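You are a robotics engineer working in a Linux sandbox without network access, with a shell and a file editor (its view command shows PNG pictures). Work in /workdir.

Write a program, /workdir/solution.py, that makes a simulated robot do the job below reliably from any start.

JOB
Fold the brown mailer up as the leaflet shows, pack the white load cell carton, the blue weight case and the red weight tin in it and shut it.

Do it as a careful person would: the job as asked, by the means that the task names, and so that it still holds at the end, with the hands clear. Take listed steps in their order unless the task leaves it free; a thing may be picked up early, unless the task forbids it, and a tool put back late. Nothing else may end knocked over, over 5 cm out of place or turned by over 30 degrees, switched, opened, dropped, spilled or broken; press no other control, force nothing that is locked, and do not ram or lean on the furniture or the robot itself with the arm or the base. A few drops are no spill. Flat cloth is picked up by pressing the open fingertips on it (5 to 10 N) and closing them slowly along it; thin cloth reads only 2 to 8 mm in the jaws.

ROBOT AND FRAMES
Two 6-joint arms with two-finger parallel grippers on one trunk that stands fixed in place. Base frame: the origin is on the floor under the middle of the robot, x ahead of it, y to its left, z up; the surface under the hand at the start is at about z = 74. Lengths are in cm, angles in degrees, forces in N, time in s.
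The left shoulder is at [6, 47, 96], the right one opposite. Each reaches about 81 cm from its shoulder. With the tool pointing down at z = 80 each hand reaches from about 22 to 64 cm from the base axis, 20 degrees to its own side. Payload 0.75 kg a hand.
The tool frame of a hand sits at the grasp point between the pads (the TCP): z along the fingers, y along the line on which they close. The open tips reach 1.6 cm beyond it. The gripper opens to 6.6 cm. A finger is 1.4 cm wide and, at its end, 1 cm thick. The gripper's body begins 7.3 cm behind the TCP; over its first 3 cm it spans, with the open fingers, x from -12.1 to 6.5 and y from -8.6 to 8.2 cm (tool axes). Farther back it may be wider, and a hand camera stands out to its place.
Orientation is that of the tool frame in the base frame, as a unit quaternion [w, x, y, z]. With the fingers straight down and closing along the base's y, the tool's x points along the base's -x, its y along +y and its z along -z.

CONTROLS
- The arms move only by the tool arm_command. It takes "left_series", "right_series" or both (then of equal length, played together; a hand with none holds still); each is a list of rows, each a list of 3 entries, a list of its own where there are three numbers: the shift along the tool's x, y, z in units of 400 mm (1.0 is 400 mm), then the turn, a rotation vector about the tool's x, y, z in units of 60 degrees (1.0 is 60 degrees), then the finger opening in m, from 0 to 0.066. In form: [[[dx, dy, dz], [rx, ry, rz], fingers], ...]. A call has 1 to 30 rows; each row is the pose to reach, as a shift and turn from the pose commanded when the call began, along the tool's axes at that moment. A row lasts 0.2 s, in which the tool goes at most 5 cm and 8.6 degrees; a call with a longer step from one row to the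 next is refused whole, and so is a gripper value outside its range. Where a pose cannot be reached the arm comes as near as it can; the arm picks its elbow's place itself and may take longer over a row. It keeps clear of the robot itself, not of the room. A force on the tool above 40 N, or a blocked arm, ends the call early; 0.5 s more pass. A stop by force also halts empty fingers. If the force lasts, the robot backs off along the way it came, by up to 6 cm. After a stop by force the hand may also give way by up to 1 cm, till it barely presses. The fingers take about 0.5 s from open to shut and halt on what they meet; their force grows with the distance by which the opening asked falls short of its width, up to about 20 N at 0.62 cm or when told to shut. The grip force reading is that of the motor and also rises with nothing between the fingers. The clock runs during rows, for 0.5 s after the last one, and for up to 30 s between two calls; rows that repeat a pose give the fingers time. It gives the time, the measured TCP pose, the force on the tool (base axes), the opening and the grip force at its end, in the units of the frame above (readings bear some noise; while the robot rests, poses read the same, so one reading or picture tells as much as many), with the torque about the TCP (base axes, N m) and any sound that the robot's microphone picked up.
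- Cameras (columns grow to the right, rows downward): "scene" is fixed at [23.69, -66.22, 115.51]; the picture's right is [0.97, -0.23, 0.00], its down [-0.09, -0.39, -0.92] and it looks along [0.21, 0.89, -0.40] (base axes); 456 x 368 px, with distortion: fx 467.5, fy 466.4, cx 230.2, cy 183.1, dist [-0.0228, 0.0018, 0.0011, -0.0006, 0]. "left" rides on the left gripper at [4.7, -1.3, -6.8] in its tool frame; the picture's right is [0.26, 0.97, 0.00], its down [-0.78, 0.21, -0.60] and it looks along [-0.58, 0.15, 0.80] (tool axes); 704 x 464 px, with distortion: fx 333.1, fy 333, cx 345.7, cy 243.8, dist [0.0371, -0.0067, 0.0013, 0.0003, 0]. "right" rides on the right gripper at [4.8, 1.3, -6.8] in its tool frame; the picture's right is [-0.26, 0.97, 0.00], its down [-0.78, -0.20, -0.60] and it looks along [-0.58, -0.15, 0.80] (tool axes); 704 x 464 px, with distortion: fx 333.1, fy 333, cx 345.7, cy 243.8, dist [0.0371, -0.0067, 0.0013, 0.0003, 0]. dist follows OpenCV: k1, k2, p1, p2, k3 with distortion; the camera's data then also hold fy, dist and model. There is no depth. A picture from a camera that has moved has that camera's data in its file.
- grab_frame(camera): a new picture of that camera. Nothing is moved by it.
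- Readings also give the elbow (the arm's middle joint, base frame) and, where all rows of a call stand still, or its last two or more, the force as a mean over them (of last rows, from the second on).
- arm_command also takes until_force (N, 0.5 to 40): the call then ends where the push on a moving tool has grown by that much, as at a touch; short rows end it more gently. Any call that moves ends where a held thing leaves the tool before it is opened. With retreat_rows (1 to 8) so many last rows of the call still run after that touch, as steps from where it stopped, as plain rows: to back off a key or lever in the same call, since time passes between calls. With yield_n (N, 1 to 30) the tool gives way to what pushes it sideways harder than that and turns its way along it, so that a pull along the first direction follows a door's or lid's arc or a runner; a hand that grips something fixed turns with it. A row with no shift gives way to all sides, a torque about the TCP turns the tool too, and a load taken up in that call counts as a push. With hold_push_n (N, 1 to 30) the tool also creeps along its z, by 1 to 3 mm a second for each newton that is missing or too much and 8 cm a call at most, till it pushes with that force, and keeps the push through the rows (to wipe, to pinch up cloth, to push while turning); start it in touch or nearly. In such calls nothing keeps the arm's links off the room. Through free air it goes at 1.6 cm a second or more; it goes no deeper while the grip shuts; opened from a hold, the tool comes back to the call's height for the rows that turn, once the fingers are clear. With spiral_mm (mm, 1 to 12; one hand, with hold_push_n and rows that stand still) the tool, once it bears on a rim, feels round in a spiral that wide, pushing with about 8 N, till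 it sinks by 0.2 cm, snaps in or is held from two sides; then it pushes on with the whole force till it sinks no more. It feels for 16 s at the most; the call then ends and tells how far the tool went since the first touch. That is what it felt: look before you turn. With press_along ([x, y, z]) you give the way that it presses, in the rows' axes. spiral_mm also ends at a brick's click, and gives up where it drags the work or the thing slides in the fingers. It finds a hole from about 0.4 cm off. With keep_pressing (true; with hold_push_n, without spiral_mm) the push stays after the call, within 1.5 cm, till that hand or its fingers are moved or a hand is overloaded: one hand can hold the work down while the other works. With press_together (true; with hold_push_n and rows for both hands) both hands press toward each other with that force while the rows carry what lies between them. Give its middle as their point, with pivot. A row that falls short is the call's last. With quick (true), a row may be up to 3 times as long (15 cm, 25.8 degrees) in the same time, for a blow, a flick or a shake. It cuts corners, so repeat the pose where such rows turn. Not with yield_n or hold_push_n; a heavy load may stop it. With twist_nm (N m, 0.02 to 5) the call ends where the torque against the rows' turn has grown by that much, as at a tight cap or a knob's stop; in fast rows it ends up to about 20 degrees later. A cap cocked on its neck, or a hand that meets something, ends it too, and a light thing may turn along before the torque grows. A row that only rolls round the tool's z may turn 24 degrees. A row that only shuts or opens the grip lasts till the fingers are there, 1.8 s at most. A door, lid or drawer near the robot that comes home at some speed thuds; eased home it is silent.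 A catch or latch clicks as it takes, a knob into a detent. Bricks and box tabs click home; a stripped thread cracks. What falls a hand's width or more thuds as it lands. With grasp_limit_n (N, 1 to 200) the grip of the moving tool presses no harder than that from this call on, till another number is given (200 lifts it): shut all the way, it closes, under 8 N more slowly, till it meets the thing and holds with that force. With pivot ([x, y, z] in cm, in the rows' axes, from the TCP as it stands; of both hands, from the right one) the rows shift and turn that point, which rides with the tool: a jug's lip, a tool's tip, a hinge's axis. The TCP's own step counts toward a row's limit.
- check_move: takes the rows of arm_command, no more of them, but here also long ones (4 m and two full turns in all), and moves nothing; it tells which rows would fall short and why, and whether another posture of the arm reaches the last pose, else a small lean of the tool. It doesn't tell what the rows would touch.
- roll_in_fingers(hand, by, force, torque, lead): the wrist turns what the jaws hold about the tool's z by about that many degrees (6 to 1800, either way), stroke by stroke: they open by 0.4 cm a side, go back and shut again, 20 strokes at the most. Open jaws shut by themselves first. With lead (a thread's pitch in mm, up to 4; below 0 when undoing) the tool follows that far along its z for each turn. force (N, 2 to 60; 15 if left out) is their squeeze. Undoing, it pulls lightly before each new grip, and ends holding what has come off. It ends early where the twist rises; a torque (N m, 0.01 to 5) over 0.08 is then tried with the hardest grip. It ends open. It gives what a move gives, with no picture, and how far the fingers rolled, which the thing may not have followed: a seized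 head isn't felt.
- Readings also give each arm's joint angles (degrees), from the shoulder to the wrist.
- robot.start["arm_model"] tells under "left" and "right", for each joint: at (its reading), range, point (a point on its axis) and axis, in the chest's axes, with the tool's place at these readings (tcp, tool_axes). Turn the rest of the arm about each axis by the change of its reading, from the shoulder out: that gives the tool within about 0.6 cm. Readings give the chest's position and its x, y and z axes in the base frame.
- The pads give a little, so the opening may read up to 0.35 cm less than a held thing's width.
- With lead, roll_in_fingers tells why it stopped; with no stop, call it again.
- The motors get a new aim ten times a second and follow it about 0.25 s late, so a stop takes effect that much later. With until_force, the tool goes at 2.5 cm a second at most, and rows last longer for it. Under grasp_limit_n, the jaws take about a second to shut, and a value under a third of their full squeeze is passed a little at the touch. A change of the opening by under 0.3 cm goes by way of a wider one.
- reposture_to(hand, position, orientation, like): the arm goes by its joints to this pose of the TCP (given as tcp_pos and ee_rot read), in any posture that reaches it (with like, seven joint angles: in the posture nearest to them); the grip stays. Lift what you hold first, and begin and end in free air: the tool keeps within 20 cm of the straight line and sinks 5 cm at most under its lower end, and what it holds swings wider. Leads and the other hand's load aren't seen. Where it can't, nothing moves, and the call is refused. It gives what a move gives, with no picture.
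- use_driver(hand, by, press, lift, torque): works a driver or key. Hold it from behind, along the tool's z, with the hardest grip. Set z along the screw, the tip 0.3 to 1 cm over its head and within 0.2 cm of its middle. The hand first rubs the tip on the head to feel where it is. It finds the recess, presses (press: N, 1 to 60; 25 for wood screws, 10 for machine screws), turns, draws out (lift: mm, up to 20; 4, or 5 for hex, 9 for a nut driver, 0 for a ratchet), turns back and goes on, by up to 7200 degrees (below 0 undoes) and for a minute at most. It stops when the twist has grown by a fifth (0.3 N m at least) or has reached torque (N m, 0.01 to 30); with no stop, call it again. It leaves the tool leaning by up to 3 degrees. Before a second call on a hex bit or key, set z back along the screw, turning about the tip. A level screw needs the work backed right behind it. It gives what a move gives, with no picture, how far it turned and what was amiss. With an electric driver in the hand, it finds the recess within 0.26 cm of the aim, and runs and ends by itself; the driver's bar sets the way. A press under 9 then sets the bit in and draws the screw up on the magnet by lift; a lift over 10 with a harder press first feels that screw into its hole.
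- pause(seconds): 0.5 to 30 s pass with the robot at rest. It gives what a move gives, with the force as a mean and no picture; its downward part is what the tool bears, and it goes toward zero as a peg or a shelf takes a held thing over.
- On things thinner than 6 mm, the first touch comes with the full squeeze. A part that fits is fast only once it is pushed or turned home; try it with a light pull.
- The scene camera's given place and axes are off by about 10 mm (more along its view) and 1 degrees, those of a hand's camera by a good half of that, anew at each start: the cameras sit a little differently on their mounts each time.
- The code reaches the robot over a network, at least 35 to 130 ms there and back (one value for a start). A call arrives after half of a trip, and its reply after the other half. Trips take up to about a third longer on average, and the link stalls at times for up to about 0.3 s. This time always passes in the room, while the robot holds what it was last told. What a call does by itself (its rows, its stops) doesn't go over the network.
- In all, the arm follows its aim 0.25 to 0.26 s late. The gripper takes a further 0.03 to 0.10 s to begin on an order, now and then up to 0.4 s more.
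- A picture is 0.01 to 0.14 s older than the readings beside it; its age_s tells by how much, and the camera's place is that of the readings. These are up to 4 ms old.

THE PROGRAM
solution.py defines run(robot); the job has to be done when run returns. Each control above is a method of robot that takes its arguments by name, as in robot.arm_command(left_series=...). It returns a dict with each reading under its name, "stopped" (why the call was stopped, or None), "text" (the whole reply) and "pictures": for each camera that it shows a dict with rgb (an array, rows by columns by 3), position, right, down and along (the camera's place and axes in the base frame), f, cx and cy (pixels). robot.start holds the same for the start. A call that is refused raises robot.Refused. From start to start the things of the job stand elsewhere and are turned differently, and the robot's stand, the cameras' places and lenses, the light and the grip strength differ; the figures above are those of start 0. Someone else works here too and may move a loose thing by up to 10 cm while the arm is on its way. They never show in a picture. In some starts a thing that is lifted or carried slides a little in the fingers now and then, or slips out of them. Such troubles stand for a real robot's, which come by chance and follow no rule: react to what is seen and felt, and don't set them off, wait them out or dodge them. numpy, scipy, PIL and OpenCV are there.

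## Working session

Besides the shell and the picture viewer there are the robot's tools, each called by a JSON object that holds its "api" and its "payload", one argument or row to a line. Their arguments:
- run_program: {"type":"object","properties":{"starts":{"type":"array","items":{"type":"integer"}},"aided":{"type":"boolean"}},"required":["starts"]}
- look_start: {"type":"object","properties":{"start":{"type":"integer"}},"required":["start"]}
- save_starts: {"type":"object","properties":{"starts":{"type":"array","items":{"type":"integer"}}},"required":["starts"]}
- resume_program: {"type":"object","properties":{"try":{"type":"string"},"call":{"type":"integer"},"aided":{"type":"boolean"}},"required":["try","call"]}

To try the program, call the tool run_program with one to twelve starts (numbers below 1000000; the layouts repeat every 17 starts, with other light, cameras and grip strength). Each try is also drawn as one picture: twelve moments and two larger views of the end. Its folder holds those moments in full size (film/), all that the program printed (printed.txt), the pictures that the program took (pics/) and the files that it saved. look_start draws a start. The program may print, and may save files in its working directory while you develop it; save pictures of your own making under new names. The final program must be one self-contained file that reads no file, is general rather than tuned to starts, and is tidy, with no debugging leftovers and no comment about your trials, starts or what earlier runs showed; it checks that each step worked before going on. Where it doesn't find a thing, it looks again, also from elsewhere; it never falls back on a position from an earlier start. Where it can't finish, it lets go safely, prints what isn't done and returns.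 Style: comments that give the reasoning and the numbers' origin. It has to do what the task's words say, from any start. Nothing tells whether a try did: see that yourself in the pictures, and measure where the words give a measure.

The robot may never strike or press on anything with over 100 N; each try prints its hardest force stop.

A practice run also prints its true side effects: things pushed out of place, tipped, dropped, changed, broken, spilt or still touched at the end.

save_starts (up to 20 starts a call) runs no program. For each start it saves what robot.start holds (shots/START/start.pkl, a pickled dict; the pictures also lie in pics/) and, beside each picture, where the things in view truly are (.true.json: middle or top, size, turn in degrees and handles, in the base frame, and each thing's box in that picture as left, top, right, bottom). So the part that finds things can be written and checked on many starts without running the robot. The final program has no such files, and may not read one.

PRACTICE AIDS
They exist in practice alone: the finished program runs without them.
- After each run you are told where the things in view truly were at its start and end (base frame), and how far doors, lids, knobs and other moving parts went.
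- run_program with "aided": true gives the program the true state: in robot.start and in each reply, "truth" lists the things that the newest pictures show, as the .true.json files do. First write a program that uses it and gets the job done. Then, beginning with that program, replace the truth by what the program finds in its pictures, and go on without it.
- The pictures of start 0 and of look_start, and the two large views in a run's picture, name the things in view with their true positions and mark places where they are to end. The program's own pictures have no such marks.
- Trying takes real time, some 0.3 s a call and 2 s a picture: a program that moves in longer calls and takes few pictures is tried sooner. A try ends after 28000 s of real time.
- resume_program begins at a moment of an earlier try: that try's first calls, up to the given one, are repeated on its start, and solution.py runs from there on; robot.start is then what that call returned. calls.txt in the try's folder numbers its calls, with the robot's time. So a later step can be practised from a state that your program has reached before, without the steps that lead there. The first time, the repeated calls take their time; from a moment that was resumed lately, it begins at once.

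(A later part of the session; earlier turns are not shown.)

```bash
cd /workdir; cat src/60_worker.py src/55_table.py
```

```text
# ---------------------------------------------------------------------------------------------- moving and looking

STAND_BY = {hand: pose((33, 45 * SIDE[hand], 102), tool(-15 * SIDE[hand])) for hand in HANDS}
Hold = namedtuple('Hold', 'hand pose force tip')


class Worker(Hands):
    """Moves the hands about the table, and keeps track of what lies on it."""

    def __init__(self, robot):
        super().__init__(robot)
        self.rng = np.random.default_rng(0)
        self.table, self.mailer = Table(), None
        # Sizes as measured in pictures; the slots in the box leave room for the fingers and the lid's flaps.
        self.items = [Item('white load cell carton', 'white', 8.8, 3.4, 0.05, (0.4, 3.55, 0)),
                      Item('blue weight case', 'blue', 5.6, 4.4, 0.5, (2.6, -2.5, 90)),
                      Item('red weight tin', 'red', 4.4, 4.4, 2.2, (-2.3, -2.7, 0))]
        self.outcomes = [{}]  # what may have become of the creases since the last look, the likeliest first
        self.slack = dict.fromkeys(CREASES, 0.01)  # how far each crease may move while others are worked
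        self.mounts, self.sightings, self.rests = {}, [], []
        self.relayed = []  # items that have been handed from one side of the table to the other
        self.held = None  # the hand that keeps the mailer from sliding

    def space(self, hand, grip=None, changes=None, cargo=(), without=()):
        points = [self.table.points()]
        points += [item.points() for item in self.items if item.place is not None and item not in without]
        if self.mailer:
            points += [self.mailer.points(outcome) for outcome in ([changes] if changes else self.outcomes)]
        grip = self.arm[hand].grip if grip is None else grip
        return Space(self.arm[hand], self.arm[OTHER[hand]], np.vstack(points), self.table.end, grip, cargo)

    def fly(self, hand, T, grip=None, cargo=(), pace=3.5):
        """Go to T through free air; the jaws take their new opening on the way."""
        self.release(hand)
        if hand in self.unsure:
            self.anchor(hand)
        arm = self.arm[hand]
        grip = arm.grip if grip is None else grip
        space = self.space(hand, max(grip, arm.grip, self.width(hand)), cargo=cargo)
        corners = space.route(arm.joints(T), self.rng, 2.0) or space.route(arm.joints(T), self.rng, 1.0)
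        if corners is None:
            raise Snag(f'the {hand} hand has no clear way')
        path = np.vstack([space.stride(a, b, pace) for a, b in zip(corners, corners[1:])])
        arm.bias *= 0.5
        return self.play({hand: [Row(P, grip) for P in arm.place(path)] + [Row(T, grip)]}, free=True)

    def stand_by(self, *hands):
        for hand in hands:
            if gap(self.aim(hand), STAND_BY[hand])[0] > 1:
                self.fly(hand, STAND_BY[hand])

    def rise(self, hand, height, pace=1.5):
        return self.move(hand, shift(0, 0, height) @ self.aim(hand), pace=pace)

    def roomiest(self, hand, options, stages):
        """The option that leaves the hand's body most room; a stage is (an option's pose, grip, changed creases).

        A joint that leaps from one stage to the next shows that the wrist comes straight in between.
        """
        q = np.array([self.arm[hand].joints(np.array([pose_of(option) for option in options])) for pose_of, *_ in stages])
        rooms = [self.space(hand, grip, changes).clearance(postures, ('table', 'things'))
                 for postures, (_, grip, changes) in zip(q, stages)]
        return options[np.minimum(np.min([*rooms, 4 - abs(np.diff(q, axis=0)).max((0, 2)) / 20], 0), 2.5).argmax()]

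    def touch(self, hand, T, force):
        """Lower the fingertips on a level surface expected at T and press. Returns the pose at which they rest."""
        self.move(hand, shift(0, 0, 0.7) @ T, rest=1, free=True)
        for _ in range(3):
            # 3 N sink a free hand by a third of a cm or so; one that stays higher has met the surface.
            self.move(hand, T, pace=0.3, rest=1, load=-3 * EZ)
            above = self.tip(hand)[2, 3] - T[2, 3]
            T = shift(0, 0, above) @ T
            if above > 0.6:
                raise Snag(f'something lies under the {hand} hand')
            if above > -0.12:
                break
        # The last bit of the way has to lead down, or the joints' friction would be allowed for the wrong way.
        self.arm[hand].q = self.arm[hand].joints(shift(0, 0, 0.2) @ T)
        self.move(hand, T, pace=0.1, rest=2, load=-force * EZ)
        return T

    def hold(self, hand, spot, R, force, *names):
        """Press the mailer on the table at that spot, and see how it lies now."""
        T = self.mailer.at((*spot, CARD + support(R, EZ)), R)
        if not (self.held and self.held.hand == hand and gap(self.held.pose, T)[0] < 2 > gap(self.held.pose, T)[1] / 5):
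            self.release(*HANDS)
            if self.space(hand, 0).clearance(self.arm[hand].joints(shift(0, 0, 5) @ T))[0] < 2:
                self.stand_by(OTHER[hand])
            self.fly(hand, shift(0, 0, 5) @ T, 0)
            self.held = Hold(hand, self.touch(hand, T, force), force, self.tip(hand)[:3, 3])
            self.confirm(*names)
        self.held = self.held._replace(force=force)

    def release(self, *hands):
        if self.held and self.held.hand in hands:
            hand, self.held = self.held.hand, None
            if self.width(hand) > 0.5:
                self.jaws(hand, 2.5)
            self.move(hand, self.aim(hand) @ shift(0, 0, -1.5), self.aim(hand) @ shift(0, 0, -7), pace=1.5)

    def picture(self, hand):
        view = View(self.robot.grab_frame(camera=hand)['pictures'][hand], self.arm[hand])
        view.grip = self.width(hand)
        return view

    def viewpoints(self, hand, target, distances, tilt, count=600):
        """Postures with room round them from which the camera sees the target just above the fingertips."""
        arm = self.arm[hand]
        sight = unit(arm.mount[:3, :3] @ vec(0, -0.3, 1))
        aiming = turn(unit(np.cross(sight, EZ)) * math.degrees(math.acos(sight[2])))
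        poses = []
        for yaw, lean, towards, distance in self.rng.uniform((-180, 0, -180, distances[0]),
                                                             (180, 1, 180, distances[1]), (count, 4)):
            R = tool(yaw, tilt * math.sqrt(lean), towards)
            poses.append(pose(target - distance * R[:, 2], R @ aiming) @ shift(*-arm.mount[:3, 3]))
        q = arm.joints(np.array(poses))
        q = q[self.space(hand, 6.6).clearance(q) > 2.5]
        return q[np.argsort(abs(q - arm.q).max(1))]

    def view_from(self, hand, q):
        self.fly(hand, self.arm[hand].place(q), 6.6)
        return self.picture(hand)

    def glance(self, spot, hands=HANDS, distances=(34, 42), tilt=25):
        """A view of that spot on the table, steeply from above if an arm can get there."""
        for steepness in (tilt, tilt + 15, tilt + 30):
            for hand in sorted(hands, key=lambda hand: -SIDE[hand] * spot[1]):
                postures = self.viewpoints(hand, vec(*spot[:2], TABLE), distances, steepness)
                if len(postures):
                    return self.view_from(hand, postures[0])
        raise Snag('no camera gets a view of that spot')

    def best_view(self, hands, doubt, wanted):
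        """The view that promises to tell the outcomes apart and to bring the doubts closest to what is wanted."""
        guess, choices = Mailer(self.mailer.place), []
        states = [self.mailer.guess(self.outcomes[0]) - doubt * k * (np.arange(len(doubt)) > 2) for k in (0, 1)]
        shapes = [face_corners(self.mailer.frames(outcome)) for outcome in self.outcomes]
        guess.state = states[0]
        centre = (guess.points().min(0) + guess.points().max(0)) / 2
        for hand in hands:
            arm, other = self.arm[hand], self.arm[OTHER[hand]]
            # A lid that is nearly shut sticks out of the box's outline only when seen from low down.
            postures = self.viewpoints(hand, centre, (26, 38), 75 if guess.angles['lid'] > 80 else 50)
            for q in postures[:90:3]:
                def showing(uv):
                    behind = eye.ground(uv)[:, 0]  # the card shows against the mat only
                    return (sample(hidden, uv) == 0) & (behind > self.table.edge) & (behind < FAR_LIMIT)

                eye = Eye(self.lens, self.size, arm.place(q) @ arm.mount)
                hidden = sum(eye.shadow(centres[0], radii) for centres, radii in
                             (arm_balls(arm, q, 6.6), arm_balls(other, other.q, other.grip)))
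                cost = abs(q - arm.q).max() / 150
                for guess.state in states:
                    uv, _, by_state, by_camera = silhouette(eye, guess)
                    rows = np.c_[by_state, by_camera][showing(uv)]
                    cost += np.log1p((doubts(rows.T @ rows / 3 ** 2, doubt) / wanted) ** 2).sum() / 2
                likeliest, *others = (eye.paint(shape, FACE_SPLITS, 4) for shape in shapes)
                for mask in others:  # 40 of these pixels make some 5 square cm, which is enough to tell
                    cost += 2.5 * math.exp(-showing(np.argwhere(mask != likeliest)[:, ::-1] * 4.0).sum() / 40)
                choices.append((cost, hand, q))
        if not choices:
            raise Snag('no camera gets a view of the mailer')
        return self.view_from(*min(choices, key=lambda choice: choice[0])[1:])

    def look(self, *names):
        """Find where the mailer lies and which outcome came about; the named creases are wanted to 4 degrees."""
        mailer, views = self.mailer, []
        hands = [OTHER[self.held.hand]] if self.held else HANDS
        moved = {name for outcome in self.outcomes for name in outcome}
        self.slack.update(dict.fromkeys(moved, 4.0))
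        spread = np.r_[1.0, 1.0, 3.0, [12.0 if name in moved else self.slack[name] for name in CREASES]]
        wanted = np.r_[0.2, 0.2, 0.8, [5.0 if name in names else 14.0 for name in CREASES]]
        guesses, doubt = [mailer.guess(outcome) for outcome in self.outcomes], spread
        for _ in range(4):
            views.append(self.best_view(hands, doubt, wanted))
            doubt, share = recognise(mailer, views, guesses, spread)
            if share < 0.66:  # someone has moved it, or a flap is not where it was
                mailer.state = guesses[0]
                regain(mailer, views)
                spread = np.r_[1.5, 1.5, 5.0, np.maximum(spread[3:], np.where(spread[3:] > 1, 12, 2))]
                doubt, share = recognise(mailer, views, [np.r_[mailer.place, g[3:]] for g in guesses], spread)
            if share < 0.66:
                doubt = spread
            elif (doubt <= wanted).all():
                break
        if share < 0.5:
            mailer.state = guesses[0]
            raise Snag('the mailer cannot be made out')
        self.outcomes = [{}]
        return views

    def confirm(self, *names):
        """Look once more just before acting: someone may have moved the mailer while the arms were on their way."""
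        before = self.mailer.pose
        self.look(*names)
        distance, angle = gap(before, self.mailer.pose)
        if distance > 1.5 or angle > 6:
            raise Snag('the mailer has moved')

    def sight(self, view):
        """Note where the camera stood relative to the flat blank, whose outline serves as a calibration target."""
        camera, blank = self.arm[view.hand].place(view.q) @ self.arm[view.hand].mount, Mailer(self.mailer.place)
        for searched in (False, True):
            view.camera = camera
            if searched:
                blank.place = vec(*find_blank(view)[0])
            information, share = fit_outline(blank, [view], blank.state, np.full(len(blank.state), 1e-3),
                                             vec(4, 4, 4, 2, 2, 2), (30, 20, 12, 8, 5, 3, 3))
            if share > 0.6:
                # Once an arm is roughly calibrated, a blank that shows far from its place has been moved.
                seen = camera @ inv(view.camera) @ blank.pose
                if gap(seen, self.mailer.pose)[0] > 2 and sum(s.hand == view.hand for s in self.sightings) > 2:
                    self.rests.append(vec(*seen[:2, 3], heading_of(seen)))
                floor = np.diag(vec(0.1, 0.1, 0.1, 0.05, 0.05, 0.05) ** 2)
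                root = np.linalg.cholesky(np.linalg.inv(np.linalg.inv(information[-6:, -6:] + 0.05 * np.eye(6)) + floor)).T
                self.sightings.append(Sighting(view.hand, view.q, inv(blank.pose) @ view.camera, root, len(self.rests) - 1))
                return

    def gauge(self, count):
        """Calibrate both arms from count views each of the flat blank, from postures as unlike as may be."""
        self.rests.append(self.mailer.place)
        views = []
        for hand in HANDS:
            self.stand_by(OTHER[hand])
            wanted = len(self.sightings) + count
            for _ in range(2 * count):
                postures = self.viewpoints(hand, apply(self.mailer.pose, BLANK_CENTRE), (27, 38), 50)
                if len(self.sightings) == wanted or not len(postures):
                    break
                earlier = [seen.q for seen in self.sightings + views if seen.hand == hand] or [self.arm[hand].q]
                novelty = cdist(postures, earlier, 'seuclidean', V=vec(1, 1, 1, 4, 2, 12)).min(1)
                travel = abs(postures - self.arm[hand].q).max(1)
                views.append(self.view_from(hand, postures[(novelty - travel / 4).argmax()]))
                self.sight(views[-1])
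                self.recalibrate()
        return views

    def recalibrate(self):
        while self.sightings:
            misfits, rests = calibrate(self.arm, self.mounts, self.sightings, self.rests)
            if misfits.max() < 7:  # true sightings miss by 1 to 3 standard deviations
                self.rests, self.mailer.place = rests, rests[-1]
                return
            del self.sightings[misfits.argmax()]

    def survey(self):
        """Find the blank, calibrate the arms on it, and map the table."""
        spots = {'left': [(42, 22), (46, 45)], 'right': [(45, -12), (31, -10), (32, -30), (44, -38), (54, -28)]}
        views = []
        for hand in HANDS:
            self.stand_by(OTHER[hand])
            views += [self.glance(spot, [hand]) for spot in spots[hand]]
        self.lens, self.size = views[0].lens, views[0].size
        for hand in HANDS:
            self.mounts[hand] = fit_mount([view for view in views if view.hand == hand])
            self.arm[hand].mount = MOUNT[hand] @ twist(self.mounts[hand][0])
        for view in views:
            place, score = find_blank(view)
            if score > 0.3:
                break
        else:
            raise Snag('no flat blank in sight')
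        self.mailer = Mailer(place)
        views += self.gauge(6)
        for view in views:
            view.camera = self.arm[view.hand].place(view.q) @ self.arm[view.hand].mount
            self.table.carve(view)
        for thing in [item for item in self.items if item.locate(views)] + [self.mailer]:
            self.table.vacate(thing.points())


# ---------------------------------------------------------------------------------------------- the table

ITEM_HEIGHT = 1.7
BEARINGS = np.array([cos_sin(angle) for angle in range(0, 360, 10)])
FINGER_CORNERS = np.array([(x * wide, y * thick, -back) for back, wide, thick in ((0, 0.7, 0.9), (2, 1.3, 1.0))
                           for x in (-1, 1) for y in (-1, 1)])

Grip = namedtuple('Grip', 'pose width lean skew')  # the hand's pose in the item's frame


def support(R, normal):
    """How far from a plane with this normal the tips' frame lies when the shut fingers, turned by R, touch it."""
    return -(FINGER_CORNERS @ R.T @ normal).min()


class Item:
    """One of the things to pack, and where it was last seen: x, y and the heading of its length."""

    def __init__(self, name, colour, length, width, rounding, slot):
        self.name, self.colour, self.length, self.width, self.slot = name, colour, length, width, slot
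        self.outline = np.sign(BEARINGS.round(3)) * (vec(length, width) / 2 - rounding) + BEARINGS * rounding
        self.headings = range(0, 360, 15 if length == width else 180)  # turns that make no difference
        self.packed_by = length if length < 6 else width  # the span that leaves the fingers room in the box
        self.place, self.level = None, 0.0  # level: how far above the table it stands

    @property
    def opening(self):
        """Of the jaws as they come down round it; in the box its neighbours leave little room."""
        return min(6.6, self.packed_by + (1.2 if self.level else 2.8))

    def pose(self):
        return shift(0, 0, self.level) @ flat_pose(*self.place)

    def prism(self, low=0.0, high=ITEM_HEIGHT):
        return np.vstack([np.c_[self.outline, np.full(len(self.outline), z)] for z in (low, high)])

    def points(self):
        return apply(self.pose(), cover(cv2.convexHull(self.outline.astype(np.float32))[:, 0], (0.6, 1.5), 0.7))

    def grips(self, most_lean, skews=(0,)):
        """Ways to hold it through its middle. The hand leans about the closing line, so the pads stay flat.

        A long thing that lies across the line of reach may have to be taken askew.
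        """
        spans = [(0, self.width)] + [(90, self.length)] * (self.width < self.length < 6)
        grips = []
        for (across, width), heading, skew, lean in itertools.product(
                spans, self.headings, skews if self.length > 6 else (0,), range(-most_lean, most_lean + 1, 6)):
            R = turn(EZ * (across + heading + skew)) @ tool(0, lean, 180)
            depth = (ITEM_HEIGHT / 2 - support(R, EZ) - 0.2) / -R[2, 2]  # the tips stay 0.2 above the ground
            grips.append(Grip(pose(EZ * ITEM_HEIGHT / 2 + R[:, 2] * depth, R), width, abs(lean), abs(skew)))
        return grips

    def cargo(self, grip):
        """Balls that cover it, in the frame of the tips that hold it."""
        centres = apply(inv(grip.pose), np.c_[self.outline[::3] * 0.8, np.full(12, ITEM_HEIGHT / 2)])
        return [np.c_[centres, np.full(12, 1.0)]]

    def candidates(self, view):
        """The places of all blobs in the view that have this item's colour and size, each with its misfit."""
        mask = cv2.morphologyEx((getattr(view, self.colour) > 0.5).astype(np.uint8), cv2.MORPH_CLOSE, np.ones((3, 3)))
        prism = self.prism(self.level + 0.1, self.level + ITEM_HEIGHT)
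        for contour in cv2.findContours(mask, cv2.RETR_LIST, cv2.CHAIN_APPROX_SIMPLE)[0]:
            hull = cv2.convexHull(contour)
            footprint = view.ground(hull[:, 0], TABLE + self.level + ITEM_HEIGHT * 0.7)[:, :2].astype(np.float32)
            distance = np.linalg.norm(np.r_[footprint.mean(0), TABLE] - view.camera[:3, 3])
            if distance > 55 or not 0.55 < cv2.contourArea(footprint) / (self.length * self.width) < 2:
                continue
            # All three have a white top or label, which tape rolls and spacers lack.
            inside = cv2.fillConvexPoly(np.zeros_like(mask), hull, 1)
            if view.white[inside > 0].mean() < (0.75 if self.colour == 'white' else 0.12):
                continue
            if self.colour == 'white' and (view.red + view.blue)[cv2.dilate(inside, np.ones((7, 7))) > 0].mean() > 0.08:
                continue
            centre, sides, angle = cv2.minAreaRect(footprint)
            extents = (hull[:, 0] @ BEARINGS.T).max(0) + 0.5

            def misfits(place):
                reach = (view.project(apply(flat_pose(*place), prism)) @ BEARINGS.T).max(0)
                return (reach - extents) * distance / view.lens[0, 0]

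            fit = least_squares(misfits, (*centre, angle + 90 * (sides[0] < sides[1])), loss='soft_l1', f_scale=0.2,
                                x_scale=(1, 1, 15))
            yield math.sqrt((fit.fun ** 2).mean()), fit.x

    def locate(self, views):
        """Take the place that fits best; a true sighting fits to 0.3 cm. Returns whether there was one."""
        found = [pair for view in views for pair in self.candidates(view) if pair[0] < 0.3]
        if found:
            self.place = min(found, key=lambda pair: pair[0])[1]
        return bool(found)

    def covers_mat(self, view):
        """Whether it is still in its place, judged from so close that the fingers may hide its outline.

        Two views disagree by up to 0.3 cm, so only what lies 0.7 cm inside the outline counts.
        """
        core = self.prism(ITEM_HEIGHT) * (1 - 1.4 / self.length, 1 - 1.4 / self.width, 1)
        return sample(view.mat, view.project(apply(self.pose(), core))).mean() < 0.35


class Table:
    """Whatever else stands on the table: a block of cells that count as solid until a camera sees through them."""

    LOW, HIGH, LEVELS = (20, -62), (66, 76), (0.5, 2.0, 3.5, 5.0, 6.5)

    def __init__(self):
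        self.cells = np.stack(np.meshgrid(*map(np.arange, self.LOW, self.HIGH), indexing='ij'), -1)
        self.mat = np.zeros(self.cells.shape[:2], bool)
        self.solid = np.ones((len(self.LEVELS), *self.mat.shape), bool)

    def carve(self, view):
        """Free the cells through which the view shows the mat, as far as it is sharp enough for small parts."""
        clear = cv2.erode(cv2.dilate(view.mat, np.ones((3, 3))), np.ones((9, 9)))  # grain goes, small parts grow
        near = np.linalg.norm(self.cells - view.camera[:2, 3], axis=-1) < 42
        self.mat |= view.level(view.mat, self.LOW, self.HIGH, 1) > 0.9
        for solid, z in zip(self.solid, self.LEVELS):
            solid &= ~near | (view.level(clear, self.LOW, self.HIGH, 1, TABLE + z) < 0.9)

    def vacate(self, points):
        """Free the cells under a thing that is kept track of by itself."""
        self.solid[:, cKDTree(points[:, :2]).query(self.cells)[0] < 2.5] = False

    @property
    def edge(self):
        """The x of the mat's near edge."""
        return self.LOW[0] + np.argmax(self.mat.sum(1) > 25)

    @property
    def end(self):
        """The y of the mat's left end, where a wall stands. Till it is seen, only the left arm's base tells of room."""
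        return max(56, self.LOW[1] + np.flatnonzero(self.mat.sum(0) > 12).max(initial=0))

    def points(self):
        standing = np.logical_and.accumulate(self.solid) & (self.cells[..., 0] > self.edge + 1)
        return np.vstack([np.c_[self.cells[solid], np.full(solid.sum(), TABLE + z)]
                          for solid, z in zip(standing, self.LEVELS)])
```

```bash
cd /workdir; cat src/80_fold.py
```

```text
# ---------------------------------------------------------------------------------------------- folding the box

# Creased card springs back to two thirds of (peak angle - 10.5) if the peak is held for 20 s. So walls and ears
# are bent to 150 or 160 degrees to stand at 85. Each push needs the other hand to hold the card, in line with it.
DWELL = 20
WING_GRIP = pose((18, 9.6, CARD / 2), turn(EZ * -10) @ tool(0, 90, 90))
# For each push: the holding hand, its spot on the card, its orientation (out of the other's way) and force.
HOLDS = {'left wing': ('right', (13.2, -5.5), tool(50, 35, -130), 12),
         'back': ('right', (-3.5, -5), tool(90, 25, -165), 15),
         'front': ('right', (2, -10), tool(68, 33, -78), 15),
         'left': ('right', (-0.8, -4.5), tool(170, 18, -95), 15),
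         'right': ('left', (0, 4), tool(90, 22, 92), 17)}
# The hand's turn as it begins and ends to push an ear: a back ear lies under the lid's wing, so it comes in flat.
EAR_PUSHES = {'left back ear': ((140, 50, 90), (190, 38, 115)), 'left front ear': ((162, 30, 90), (162, 30, 90)),
              'right back ear': ((104, 49, -104), (140, 33, -115)), 'right front ear': ((156, 30, -90), (164, 30, -90))}


def sideways(hand, angle):
    """The direction that leads out to the hand's side of the mailer and rises by the angle."""
    return vec(0, SIDE[hand] * cos_sin(angle)[0], cos_sin(angle)[1])


def side_root(hand):
    return PANELS[f'{hand} outer'].hinge


def straddle(hand, height, lean, grip, push, wall=90):
    """A row with the outer fingertip that high on the side wall, which stands at the given angle; the hand
    leans outward and bears down with push. The finished wall is 0.95 thick."""
    corner = side_root(hand) + sideways(hand, wall) * (height - CARD / 2) + sideways(hand, wall - 90) * CARD / 2
    return Row(pose(corner - sideways(hand, -lean) * max(grip, 0.95) / 2, tool(0, lean, 90 * SIDE[hand])), grip, -push * EZ)


class Folder(Carrier):
    """Slides the blank into place and folds its walls. Poses and loads here are in the mailer's frame."""

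    def work(self, hand, rows):
        """Play rows while the holding hand bears the reaction; where that hand gives way, the mailer has too."""
        M = self.mailer.pose
        loads = [np.zeros(6) if row.load is None else np.resize(np.r_[row.load, 0, 0, 0], 6) for row in rows]
        loads = [(load.reshape(2, 3) @ M[:3, :3].T).ravel() for load in loads]
        series = {hand: [Row(M @ row.pose, row.grip, load) for row, load in zip(rows, loads)]}
        held = self.held
        if held:
            series[held.hand] = [Row(held.pose, 0, -held.force * EZ - load[:3] * vec(1, 1, 0)) for load in loads]
        finished = self.play(series)
        if held:
            self.held = held._replace(tip=self.tip(held.hand)[:3, 3])
            self.mailer.place = self.mailer.place + (self.held.tip - held.tip) * vec(1, 1, 0)
        return finished

    def tow(self, place):
        """One stroke of sliding the blank under pressed fingertips: one hand shifts it, two also turn it.

        The card creeps under the fingers and follows some 88 % of their way.
        """
        centre, goal = (apply(flat_pose(*p), BLANK_CENTRE) for p in (self.mailer.place, place))
        swing = np.clip(wrap(place[2] - self.mailer.place[2]) / 0.88, -45, 45)
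        way = (goal + TURNING_ROOM * (abs(swing) > 10) - centre) / 0.88
        if np.linalg.norm(way) > 4 or abs(swing) < 2.5:
            swing, spots = 0, {'left' if centre[1] > 0 else 'right': centre}
        else:
            spots = {hand: min(self.inner_points(), key=lambda p: np.linalg.norm(
                p - centre - turn(EZ * -swing / 2) @ vec(0, 11.5 * SIDE[hand], 0))) for hand in HANDS}
        self.stand_by(*(set(HANDS) - set(spots)))
        landed = {}
        for hand, spot in spots.items():
            R = tool(0, 10 if len(spots) == 2 else 0, 130 * SIDE[hand])
            T = pose((*spot[:2], TABLE + CARD + support(R, EZ)), R)
            self.fly(hand, shift(0, 0, 4) @ T, 0)
            landed[hand] = self.touch(hand, T, 7)
        series, count = {}, math.ceil((np.linalg.norm(way) + abs(swing) / 5) / 0.6)
        for hand, T in landed.items():
            path = [centre + way * s + turn(EZ * swing * s) @ (T[:3, 3] - centre) for s in steps(0, 1, count)]
            drags = unit(np.diff([T[:3, 3], *path], axis=0)) * 2.5  # the table's friction
            series[hand] = [Row(pose(p, T[:3, :3]), 0, drag - 7 * EZ) for p, drag in zip(path, drags)]
            series[hand] += [series[hand][-1]._replace(load=-7 * EZ)] * 2
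        self.play(series)
        self.play({hand: self.line(hand, [shift(0, 0, 1) @ self.aim(hand)], pace=0.3)
                   + [Row(shift(0, 0, 4) @ self.aim(hand), 0)] for hand in landed})
        heading = self.mailer.place[2] + swing * 0.88
        self.mailer.place = np.r_[(centre + way * 0.88 - turn(EZ * heading) @ BLANK_CENTRE)[:2], heading]

    def inner_points(self):
        """Points of the blank that have card all round them for 2 cm."""
        card = self.mailer.points()
        ring = np.c_[BEARINGS[::3] * 2.6, np.zeros(12)]
        return card[cKDTree(card).query(card[:, None] + ring)[0].max(1) < 0.65]

    def catch_edge(self, hand, T, outward):
        """Slide a fingertip along the table up to the card's edge, and press it there so that friction can lift it."""
        def at(out, up=0.0):
            return self.mailer.pose @ shift(*(outward * out + EZ * up)) @ T

        self.fly(hand, at(0.7, 4), 0)
        level = self.touch(hand, at(0.7), 2)[2, 3] - at(0.7)[2, 3]
        n, depth = self.mailer.pose[:3, :3] @ outward, -0.7
        for force in (3, 3, 4.5, 6, 7.5):  # the table's friction may stop the finger short; long steps would wedge it
            self.move(hand, at(max(-0.1, -depth - 0.45), level), pace=0.4, rest=2, load=-force * n - 2 * EZ)
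            before, depth = depth, (at(0)[:3, 3] - self.tip(hand)[:3, 3]) @ n
            if depth > 0.1 or (depth > -0.3 and depth - before < 0.08):
                break
            level += 0.06 * (depth - before < 0.15 and depth < -0.3)
        self.play({hand: [Row(at(-0.1, level + 0.12 * s), 0, -(force + (3 - force) * s) * n - 2 * (1 - s) * EZ)
                          for s in np.linspace(0, 1, 10)]})

    def swing(self, hand, stance, hinge, axis, angles, width):
        """Bend a crease through the angles. stance(angle) gives the hand's pose, the point pushed and a preload.

        The arms are soft, so the crease's resistance (0.025 N cm a degree and cm, less than half of that once
        it yields at 10.5 degrees) is allowed for, and more is added while the finger lags.
        """
        def row(angle):
            T, point, preload = stance(angle)
            tangent = np.cross(axis, point - hinge)
            moment = 0.025 * width * max(0, min(angle, 10.5 + 0.445 * (angle - 10.5)))
            force = unit(tangent) * np.clip(moment / np.linalg.norm(tangent) + extra, -2, 14) + preload
            return Row(T, 0, np.r_[force, np.cross(point - T[:3, 3], force)])

        extra = 0
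        for start, end in zip(angles, angles[1:]):
            count = math.ceil(max(2, abs(end - start) / 4, gap(stance(start)[0], stance(end)[0])[0] / 0.8))
            self.work(hand, [row(angle) for angle in steps(start, end, count)])
            T, point, _ = stance(end)
            reached = apply(inv(self.mailer.pose) @ self.tip(hand) @ inv(T), point)
            extra += 1.5 * (point - reached) @ unit(np.cross(axis, point - hinge))

    def lift_flap(self, hand, name, spot, bearing, length, width, yaw, peak):
        """Raise a flat flap by friction on its edge, slip the finger under it, and bend it over to the peak angle."""
        outward, hinge = vec(*cos_sin(bearing), 0), vec(*spot, CARD / 2)

        def way(angle):
            return outward * cos_sin(angle)[0] + EZ * cos_sin(angle)[1]

        def stance(angle):
            lean = np.interp(angle, (15, 60, 150), (0, 25, 35))
            depth = np.interp(angle, (0, 30, 45, 65, 85), (0, 0.1, 0.3, 0.9, 1.3))
            on_edge = angle + lean < 90  # first the finger's side meets the edge, then its end meets the flap's face
            point = hinge + way(angle - 90) * CARD / 2 + way(angle) * (length - depth * (not on_edge))
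            corner = point - way(90 - lean) * depth * on_edge
            return (pose(corner + way(-lean) * 0.9, tool(yaw, lean, bearing)), point,
                    -way(angle) * np.interp(angle, (45, 70), (3, 0)))

        start = self.mailer.angles[name] - 12
        if start < 15:
            start = 1.5
            self.catch_edge(hand, stance(0)[0], outward)
        else:
            self.fly(hand, self.mailer.pose @ shift(*(outward * 2.5 + EZ)) @ stance(start)[0], 0)
            self.move(hand, self.mailer.pose @ stance(start)[0], pace=0.8)
        self.swing(hand, stance, hinge, np.cross(outward, EZ), [*np.arange(start, peak - 4, 10), peak, peak], width)
        if peak > 100:
            self.wait(DWELL)
        self.work(hand, [Row(stance(angle)[0], 0) for angle in np.arange(peak - 5, 0.55 * peak - 12, -5)])
        self.move(hand, shift(*(self.mailer.pose[:3, :3] @ outward * 2 + 6 * EZ)) @ self.aim(hand))

    def lift_wing(self):
        """The lid's left wing is raised first, as a handle: the back wall has no free edge of its own."""
        self.hold(*HOLDS['left wing'])
        self.outcomes = [{'left wing': 45}, {'left wing': 5}]
        self.lift_flap('left', 'left wing', (18.1, 7.7), 90, 4.85, 10, 0, 98)

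    def raise_back(self):
        """Pinch the wing and carry it so that the back wall bends over while the lid folds away behind it."""
        wing = self.mailer.angles['left wing']
        # The angles of the back wall, the lid and the wing, chosen so that the hand stays above the walls.
        course = np.array([(0, 0, max(wing, 48)), (20, 0, 35), (40, 0, 20), (60, 0, 10), (100, -5, 0), (115, -17, 0),
                           (130, -40, 0), (155, -85, 0), (163, -92, 0)])

        def grip_at(back, lid, wing):
            return frames({'back': back, 'lid': lid, 'left wing': wing})['left wing'] @ WING_GRIP

        def stance(back):
            lid, wing = (np.interp(back, course[:, 0], column) for column in course.T[1:])
            return grip_at(back, lid, wing), apply(frames({'back': back})['back'], (11.42, 5, CARD / 2)), np.zeros(3)

        self.hold(*HOLDS['back'], 'left wing')
        start, wing = max(0, self.mailer.angles['back']), self.mailer.angles['left wing']
        # Over the table the hand cannot lie flatter than a wing at 48 degrees; it is lowered to meet a flatter one.
        steep = max(wing, 48 - start)
        T = self.mailer.pose @ grip_at(start, self.mailer.angles['lid'], steep)
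        face = self.mailer.frames({'left wing': steep})['left wing'][:3, 2]
        under = shift(*face * math.radians(wing - steep) * 4.8) @ T
        self.fly('left', under @ shift(0, 0, -5), 2.4)
        self.move('left', under @ shift(0, 0, -3.5), rest=1, free=True)
        self.move('left', under @ shift(0, 0, -2), T, pace=0.7, rest=1)
        self.jaws('left', 0)
        if self.width('left') < 0.08:
            raise Snag('the fingers missed the wing')
        self.outcomes = [{'back': 84, 'lid': -48, 'left wing': 8, 'left back ear': -38, 'right back ear': -38},
                         {'back': 20, 'lid': 0, 'left wing': 30}]
        angles = [*np.arange(start, 156, 10), 157, 163, 163]
        self.swing('left', stance, PANELS['back'].hinge, PANELS['back'].axis, angles, 17)
        self.wait(DWELL)
        self.move('left', *[self.mailer.pose @ grip_at(*angles) for angles in steps(course[-1], (92, -48, 8), 4)], pace=0.7)
        self.release('right')
        self.move('left', flat_pose(*FOLD + (0.3, 0, 0)) @ grip_at(92, -48, 8), pace=0.7, rest=1)
        self.mailer.place = FOLD.copy()
        self.jaws('left', 3)
        self.move('left', self.aim('left') @ shift(0, 0, -6), pace=1)

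    def raise_front(self):
        self.hold(*HOLDS['front'])
        self.outcomes = [{'front': 85, 'left front ear': 0, 'right front ear': 0}, {'front': 5}]
        self.lift_flap('left', 'front', (-5.65, -6), 180, 5.7, 17, -90, 152)

    def fold_ear(self, name):
        """Push the ear round with a fingertip, low down so that its wall is not bent along."""
        hand, wall, _ = name.split()
        self.hold(*HOLDS[hand], name)
        F = frames(self.mailer.angles)[wall]
        hinge = apply(F, PANELS[name].hinge + EX * (5.65 + 1.6) * (1 if wall == 'back' else -1))
        axis = F[:3, :3] @ PANELS[name].axis

        def stance(angle, out=0):
            R = tool(*(np.interp(angle, (-40, 25), pair) for pair in zip(*EAR_PUSHES[name])))
            spoke = turn(axis * angle) @ EY * SIDE[hand]
            face = np.cross(spoke, axis)
            point = hinge + (np.interp(angle, (-30, 10), (4.3, 3.7)) + out) * spoke
            return pose(point + face * (support(R, face) + CARD / 2), R), point, np.zeros(3)

        angle = self.mailer.angles[name]
        start = angle - 13
        T = self.mailer.pose @ stance(start)[0]
        self.fly(hand, shift(0, 0, 1.5) @ self.mailer.pose @ stance(start, 3)[0] if start < 15 else shift(0, 0, 6) @ T, 0)
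        self.move(hand, T, pace=1.5, free=True)
        self.outcomes = [{name: 87}, {name: angle}, {name: 35}]
        self.swing(hand, stance, hinge, axis, [start, *np.arange(start + 30, 140, 20), 148, 148], 5.3)
        self.wait(DWELL)
        self.work(hand, [Row(stance(angle)[0], 0) for angle in range(142, 75, -6)])
        self.move(hand, shift(0, 2 * SIDE[hand], 8) @ self.aim(hand), pace=1.5)

    def pinch_wall(self, hand, grip):
        """Grip a finished double wall."""
        T = self.mailer.pose @ grip
        self.fly(hand, shift(0, 0, 6) @ T, 3)
        self.move(hand, T, pace=1.2, rest=1)
        self.jaws(hand, 0)
        if not 0.5 < self.width(hand) < 1.6:  # two layers and their gap measure 0.95
            raise Snag('the fingers missed the wall')
        return T

    def hold_for_side(self, hand):
        if hand == 'right':
            self.hold(*HOLDS['right'])
        elif not (self.held and self.width(self.held.hand) > 0.5):
            self.release(*HANDS)
            self.stand_by('left')
            self.held = Hold('right', self.pinch_wall('right', pose((0, -8.5, 2.5), tool())), 8, self.tip('right')[:3, 3])
            self.confirm()

    def make_way(self, hand):
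        """Slide the mailer with the holding hand if it has left the right hand's reach, or if the fingers that lift
        the side flap would land near something. Each cm nearer to the robot lets that hand reach 0.6 farther left."""
        things = [self.table.points()] + [item.points() for item in self.items if item.place is not None]
        ways = np.array([np.zeros(3)] + [FOLD + (-nearer, 0.6 * nearer - right, 0) - self.mailer.place
                                         for nearer in np.arange(0, 3.1, 0.5) for right in (0, 1, 2)]) * (1, 1, 0)
        landings = apply(self.mailer.pose, (0, 22.4 * SIDE[hand], 0)) + ways
        room = cKDTree(np.vstack(things)[:, :2]).query(landings[:, :2])[0]
        beyond = np.maximum((self.mailer.place + ways - FOLD) @ vec(0.6, 1, 0) - 0.6, 0)
        way = ways[(np.minimum(room, 3.2) - beyond - 0.15 * np.linalg.norm(ways, axis=1) - 0.2 * ways.any(1)).argmax()]
        if way.any():
            held = self.held
            self.move(held.hand, shift(*way) @ held.pose, pace=0.5, rest=1, load=unit(way) * 4 - held.force * EZ)
            T = self.aim(held.hand)
            if self.width(held.hand) < 0.5:  # on the way, the joints' friction has taken up part of the fingers' push
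                T = self.touch(held.hand, T, held.force)
            self.held = held._replace(pose=T, tip=self.tip(held.hand)[:3, 3])
            self.mailer.place = self.mailer.place + way
            self.look()

    def square_walls(self):
        """End walls that lean outward hold their ears too high for the side wall to roll over them. Pressing on
        an ear stands its wall up, and the crease's friction keeps it some degrees steeper than it was."""
        R = self.mailer.pose[:3, :3] @ tool(170, 10, -95)
        for wall, x in (('back', 11.03), ('front', -11.03)):
            ears = [self.mailer.frames({wall: angle})[f'right {wall} ear'] for angle in (81, 91)]
            leaning, upright = (pose(apply(F, (x, -10.5, CARD / 2)) + EZ * support(R, EZ), R) for F in ears)
            self.fly('right', shift(0, 0, 3.5) @ leaning, 0)
            self.move('right', shift(0, 0, 0.8) @ leaning, rest=1, free=True)
            self.move('right', leaning, upright, pace=0.25, rest=3, load=-5 * EZ)
            self.rise('right', 3, 0.5)

    def raise_side(self, hand, outer, bent):
        """Lift the side flap by its edge, raise the outer wall, and push the inner wall over it till it lies level.

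        The course is counted by the inner wall's total turn: flat at 0, upright at 90, level over the floor at 180.
        The flap straightens as it rises, and bends again when the outer wall stands against the ears. The finger
        is then halfway up the inner wall: lower, it would push the box away; higher, bend the wrong crease first.
        """
        s = SIDE[hand]

        def resistance(angle):
            return 7.5 * min(1, angle / 12) * (1 + angle / 300)  # N cm for these 11 cm creases

        def stance(total):
            raised = np.interp(total, (50, 120), (0, 91))  # the outer wall; the two creases above it share the rest
            rolled = (total - raised) * 0.53
            hinge = side_root(hand) + 5.83 * sideways(hand, raised) + 0.65 * sideways(hand, raised + rolled)
            along, face = sideways(hand, total), sideways(hand, total - 90)
            lean = np.interp(total, (8, 35, 70, 120, 170), (0, 40, 40, 20, 15))
            depth, on_edge = np.interp(total, (0, 20, 30, 50), (0, 0.1, 0.3, 2.8)), total + lean < 90
            point = hinge + face * CARD / 2 + along * (5.48 - depth * (not on_edge))
            # The touch passes from the inner finger's back over its 0.9 cm wide end to the edge of its pad.
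            across = sideways(hand, -lean)
            corner = point - sideways(hand, 90 - lean) * depth * on_edge
            corner += across * np.interp(total + lean, (160, 200), (0.9, 0))
            grip = np.interp(total, (110, 165), (0, 4.6))
            push = resistance(total - raised - rolled) / ((point - hinge) @ along)
            levers = s * np.cross(point - side_root(hand), [-face, along])[:, 0]
            rub = (1.2 * resistance(raised) - push * levers[0]) / max(levers[1], 1)  # keeps the outer wall up
            rub = np.clip(rub, 1.0 * (total > 120), push) * (total > 60)
            force = along * (rub - np.interp(total, (35, 55), (3, 0))) - face * push
            return pose(corner + across * grip / 2, tool(0, lean, 90 * s)), grip, force, point

        def row(total):
            T, grip, force, point = stance(total)
            return Row(T, grip, np.r_[force + extra, np.cross(point - T[:3, 3], force + extra)])

        if outer + bent > 30:  # its edge is already off the table
            start = np.interp(outer - 20, (0, 91), (50, 120))
            self.fly(hand, self.mailer.pose @ shift(0, 5 * s, 1) @ stance(start)[0], 0)
            self.move(hand, self.mailer.pose @ stance(start)[0], pace=0.8)
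        else:
            start = 1.5
            self.catch_edge(hand, stance(0)[0], sideways(hand, 0))
        self.expect_side(hand)
        extra = np.zeros(3)
        for end in range(int(start) // 10 * 10 + 10, 191, 10):
            self.work(hand, [row(total) for total in steps(start, end, 5 if end < 55 else 3)])
            lag = stance(end)[0][:3, 3] - (inv(self.mailer.pose) @ self.tip(hand))[:3, 3]
            start, extra = end, np.clip(extra + lag * vec(1, end > 55, 0), -3, 3)
        view = self.picture(hand)  # the mat has to show where the flap lay, or the next stroke would land on the ears
        uv = view.project(apply(self.mailer.pose, PANEL_POINTS[f'{hand} inner']))
        if sample(view.card - view.mat, uv).mean() > 0.1:
            raise Snag(f'the {hand} flap has slipped off the finger')

    def stroke(self, hand, *stations):
        """Go with the jaws astride a side wall through stations as straddle() takes them."""
        for station in stations:
            goal = straddle(hand, *station)
            for _ in range(3):  # the robot ends a call when card slips between the pads, as it is meant to here
                A, grip = inv(self.mailer.pose) @ self.aim(hand), self.arm[hand].grip
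                if self.work(hand, [Row(blend(A, goal.pose, s), grip + (goal.grip - grip) * s, goal.load)
                                    for s in steps(0, 1, 4)]):
                    break
            if self.tip(hand)[2, 3] - self.aim(hand)[2, 3] > 1.5:
                raise Snag(f'the {hand} wall does not roll in')

    def expect_side(self, hand):
        """A side wall ends locked, sprung back after a roll or after only being raised, or still flat."""
        names = [f'{hand} {part}' for part in ('outer', 'top', 'inner')]
        self.outcomes = [dict(zip(names, angles)) for angles in ((90, 83, 97), (52, 52, 55), (48, 15, 10), (5, 5, 5))]

    def roll_side(self, hand):
        """Raise a side wall, roll its inner half down between the jaws, and lock the tabs in the floor."""
        self.hold_for_side(hand)
        if self.mailer.angles[f'{hand} outer'] > 20:
            self.look(f'{hand} outer')
        outer, top, inner = (self.mailer.angles[f'{hand} {part}'] for part in ('outer', 'top', 'inner'))
        self.heard = ''
        self.make_way(hand)
        if hand == 'right' and outer < 30:  # the first side wall, once locked, keeps the end walls upright
            self.square_walls()
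        if outer + top + inner < 125:
            self.raise_side(hand, outer, top + inner)
        else:  # it has sprung back: the outer finger alone stands it up, or the inner wall would catch the ears
            T = self.mailer.pose @ straddle(hand, 4.7, 45, 6.4, 0, outer - 12).pose
            self.fly(hand, T @ shift(0, 0, -5), 6.4)
            self.move(hand, T, pace=1, free=True)
            self.expect_side(hand)
            self.stroke(hand, *[(4.7, 45, 6, 0, wall) for wall in steps(outer - 12, 68, 2)], (4.8, 38, 5, 0, 80),
                        (4.9, 30, 4, 0, 90))
        self.latch(hand)

    def latch(self, hand):
        """Push the inner wall down and shut the jaws low on the two walls, which scrapes the tabs over the floor to
        their slots; bearing down any earlier would jam them. Then bear down, and ease the grip so that the pads
        slide and drag the tabs in."""
        self.stroke(hand, (4.3, 15, 3.7, 4, 88))
        self.stand_by(OTHER[hand])  # the jaws guide the box now, and lower down the two hands' rails would meet
        self.stroke(hand, (3.6, 12, 3.6, 4, 90), (2.5, 6, 3.5, 3, 91), (1.5, 0, 3.2, 1), (1.4, 0, 2.3, 0),
                    (1.6, 0, 1.3, 0), (1.6, 0, 0.3, 0))
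        for station in ((1.6, 0, 0.3, 10), (1.6, 0, 0.3, 16), (1.4, 0, 0.8, 20)):
            if self.heard.count('click') < 2 and self.width(hand) < 1.4:
                self.stroke(hand, station)
        self.stroke(hand, (1.4, 0, 1.3, 2))
        self.jaws(hand, 6.6)  # wide, or a wall that springs back would lift the box with the hand
        self.move(hand, shift(0, SIDE[hand], 8) @ self.aim(hand), pace=1.2)

    def press_ridge(self, hand):
        """Tabs that only stand over their slots go home when the wall's top is pressed."""
        def at(height):
            return self.mailer.at((0, 8.4 * SIDE[hand], height), tool(0, 8, 90 * SIDE[hand]))

        self.fly(hand, at(9), 0)
        self.move(hand, at(6.6), pace=0.5)
        for force in (10, 16):
            self.move(hand, at(6.1), load=-force * EZ, rest=3)
        self.rise(hand, 4)

    def drag(self, place):
        """Move the box by one of its finished walls, with a pinch that keeps the hand clear of the lid."""
        hand = 'right' if self.mailer.place[1] < 10 else 'left'
        self.release(*HANDS)
        self.stand_by(OTHER[hand])
        grips = [pose((x, 8.5 * SIDE[hand], 2.5), tool(yaw, lean, 180))
                 for x, lean in ((-1, 10), (-1.5, 18), (-2, 26)) for yaw in (0, 180)]
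        grip = self.roomiest(hand, grips, [(lambda grip: self.mailer.pose @ shift(0, 0, 6) @ grip, 3, None),
                                           (lambda grip: self.mailer.pose @ shift(0, 0, 3) @ grip, 3, None)])
        self.pinch_wall(hand, grip)
        self.move(hand, flat_pose(*place) @ grip, pace=0.8, rest=1)
        self.mailer.place = place.copy()
        self.jaws(hand, 2.5)
        self.rise(hand, 7)
```

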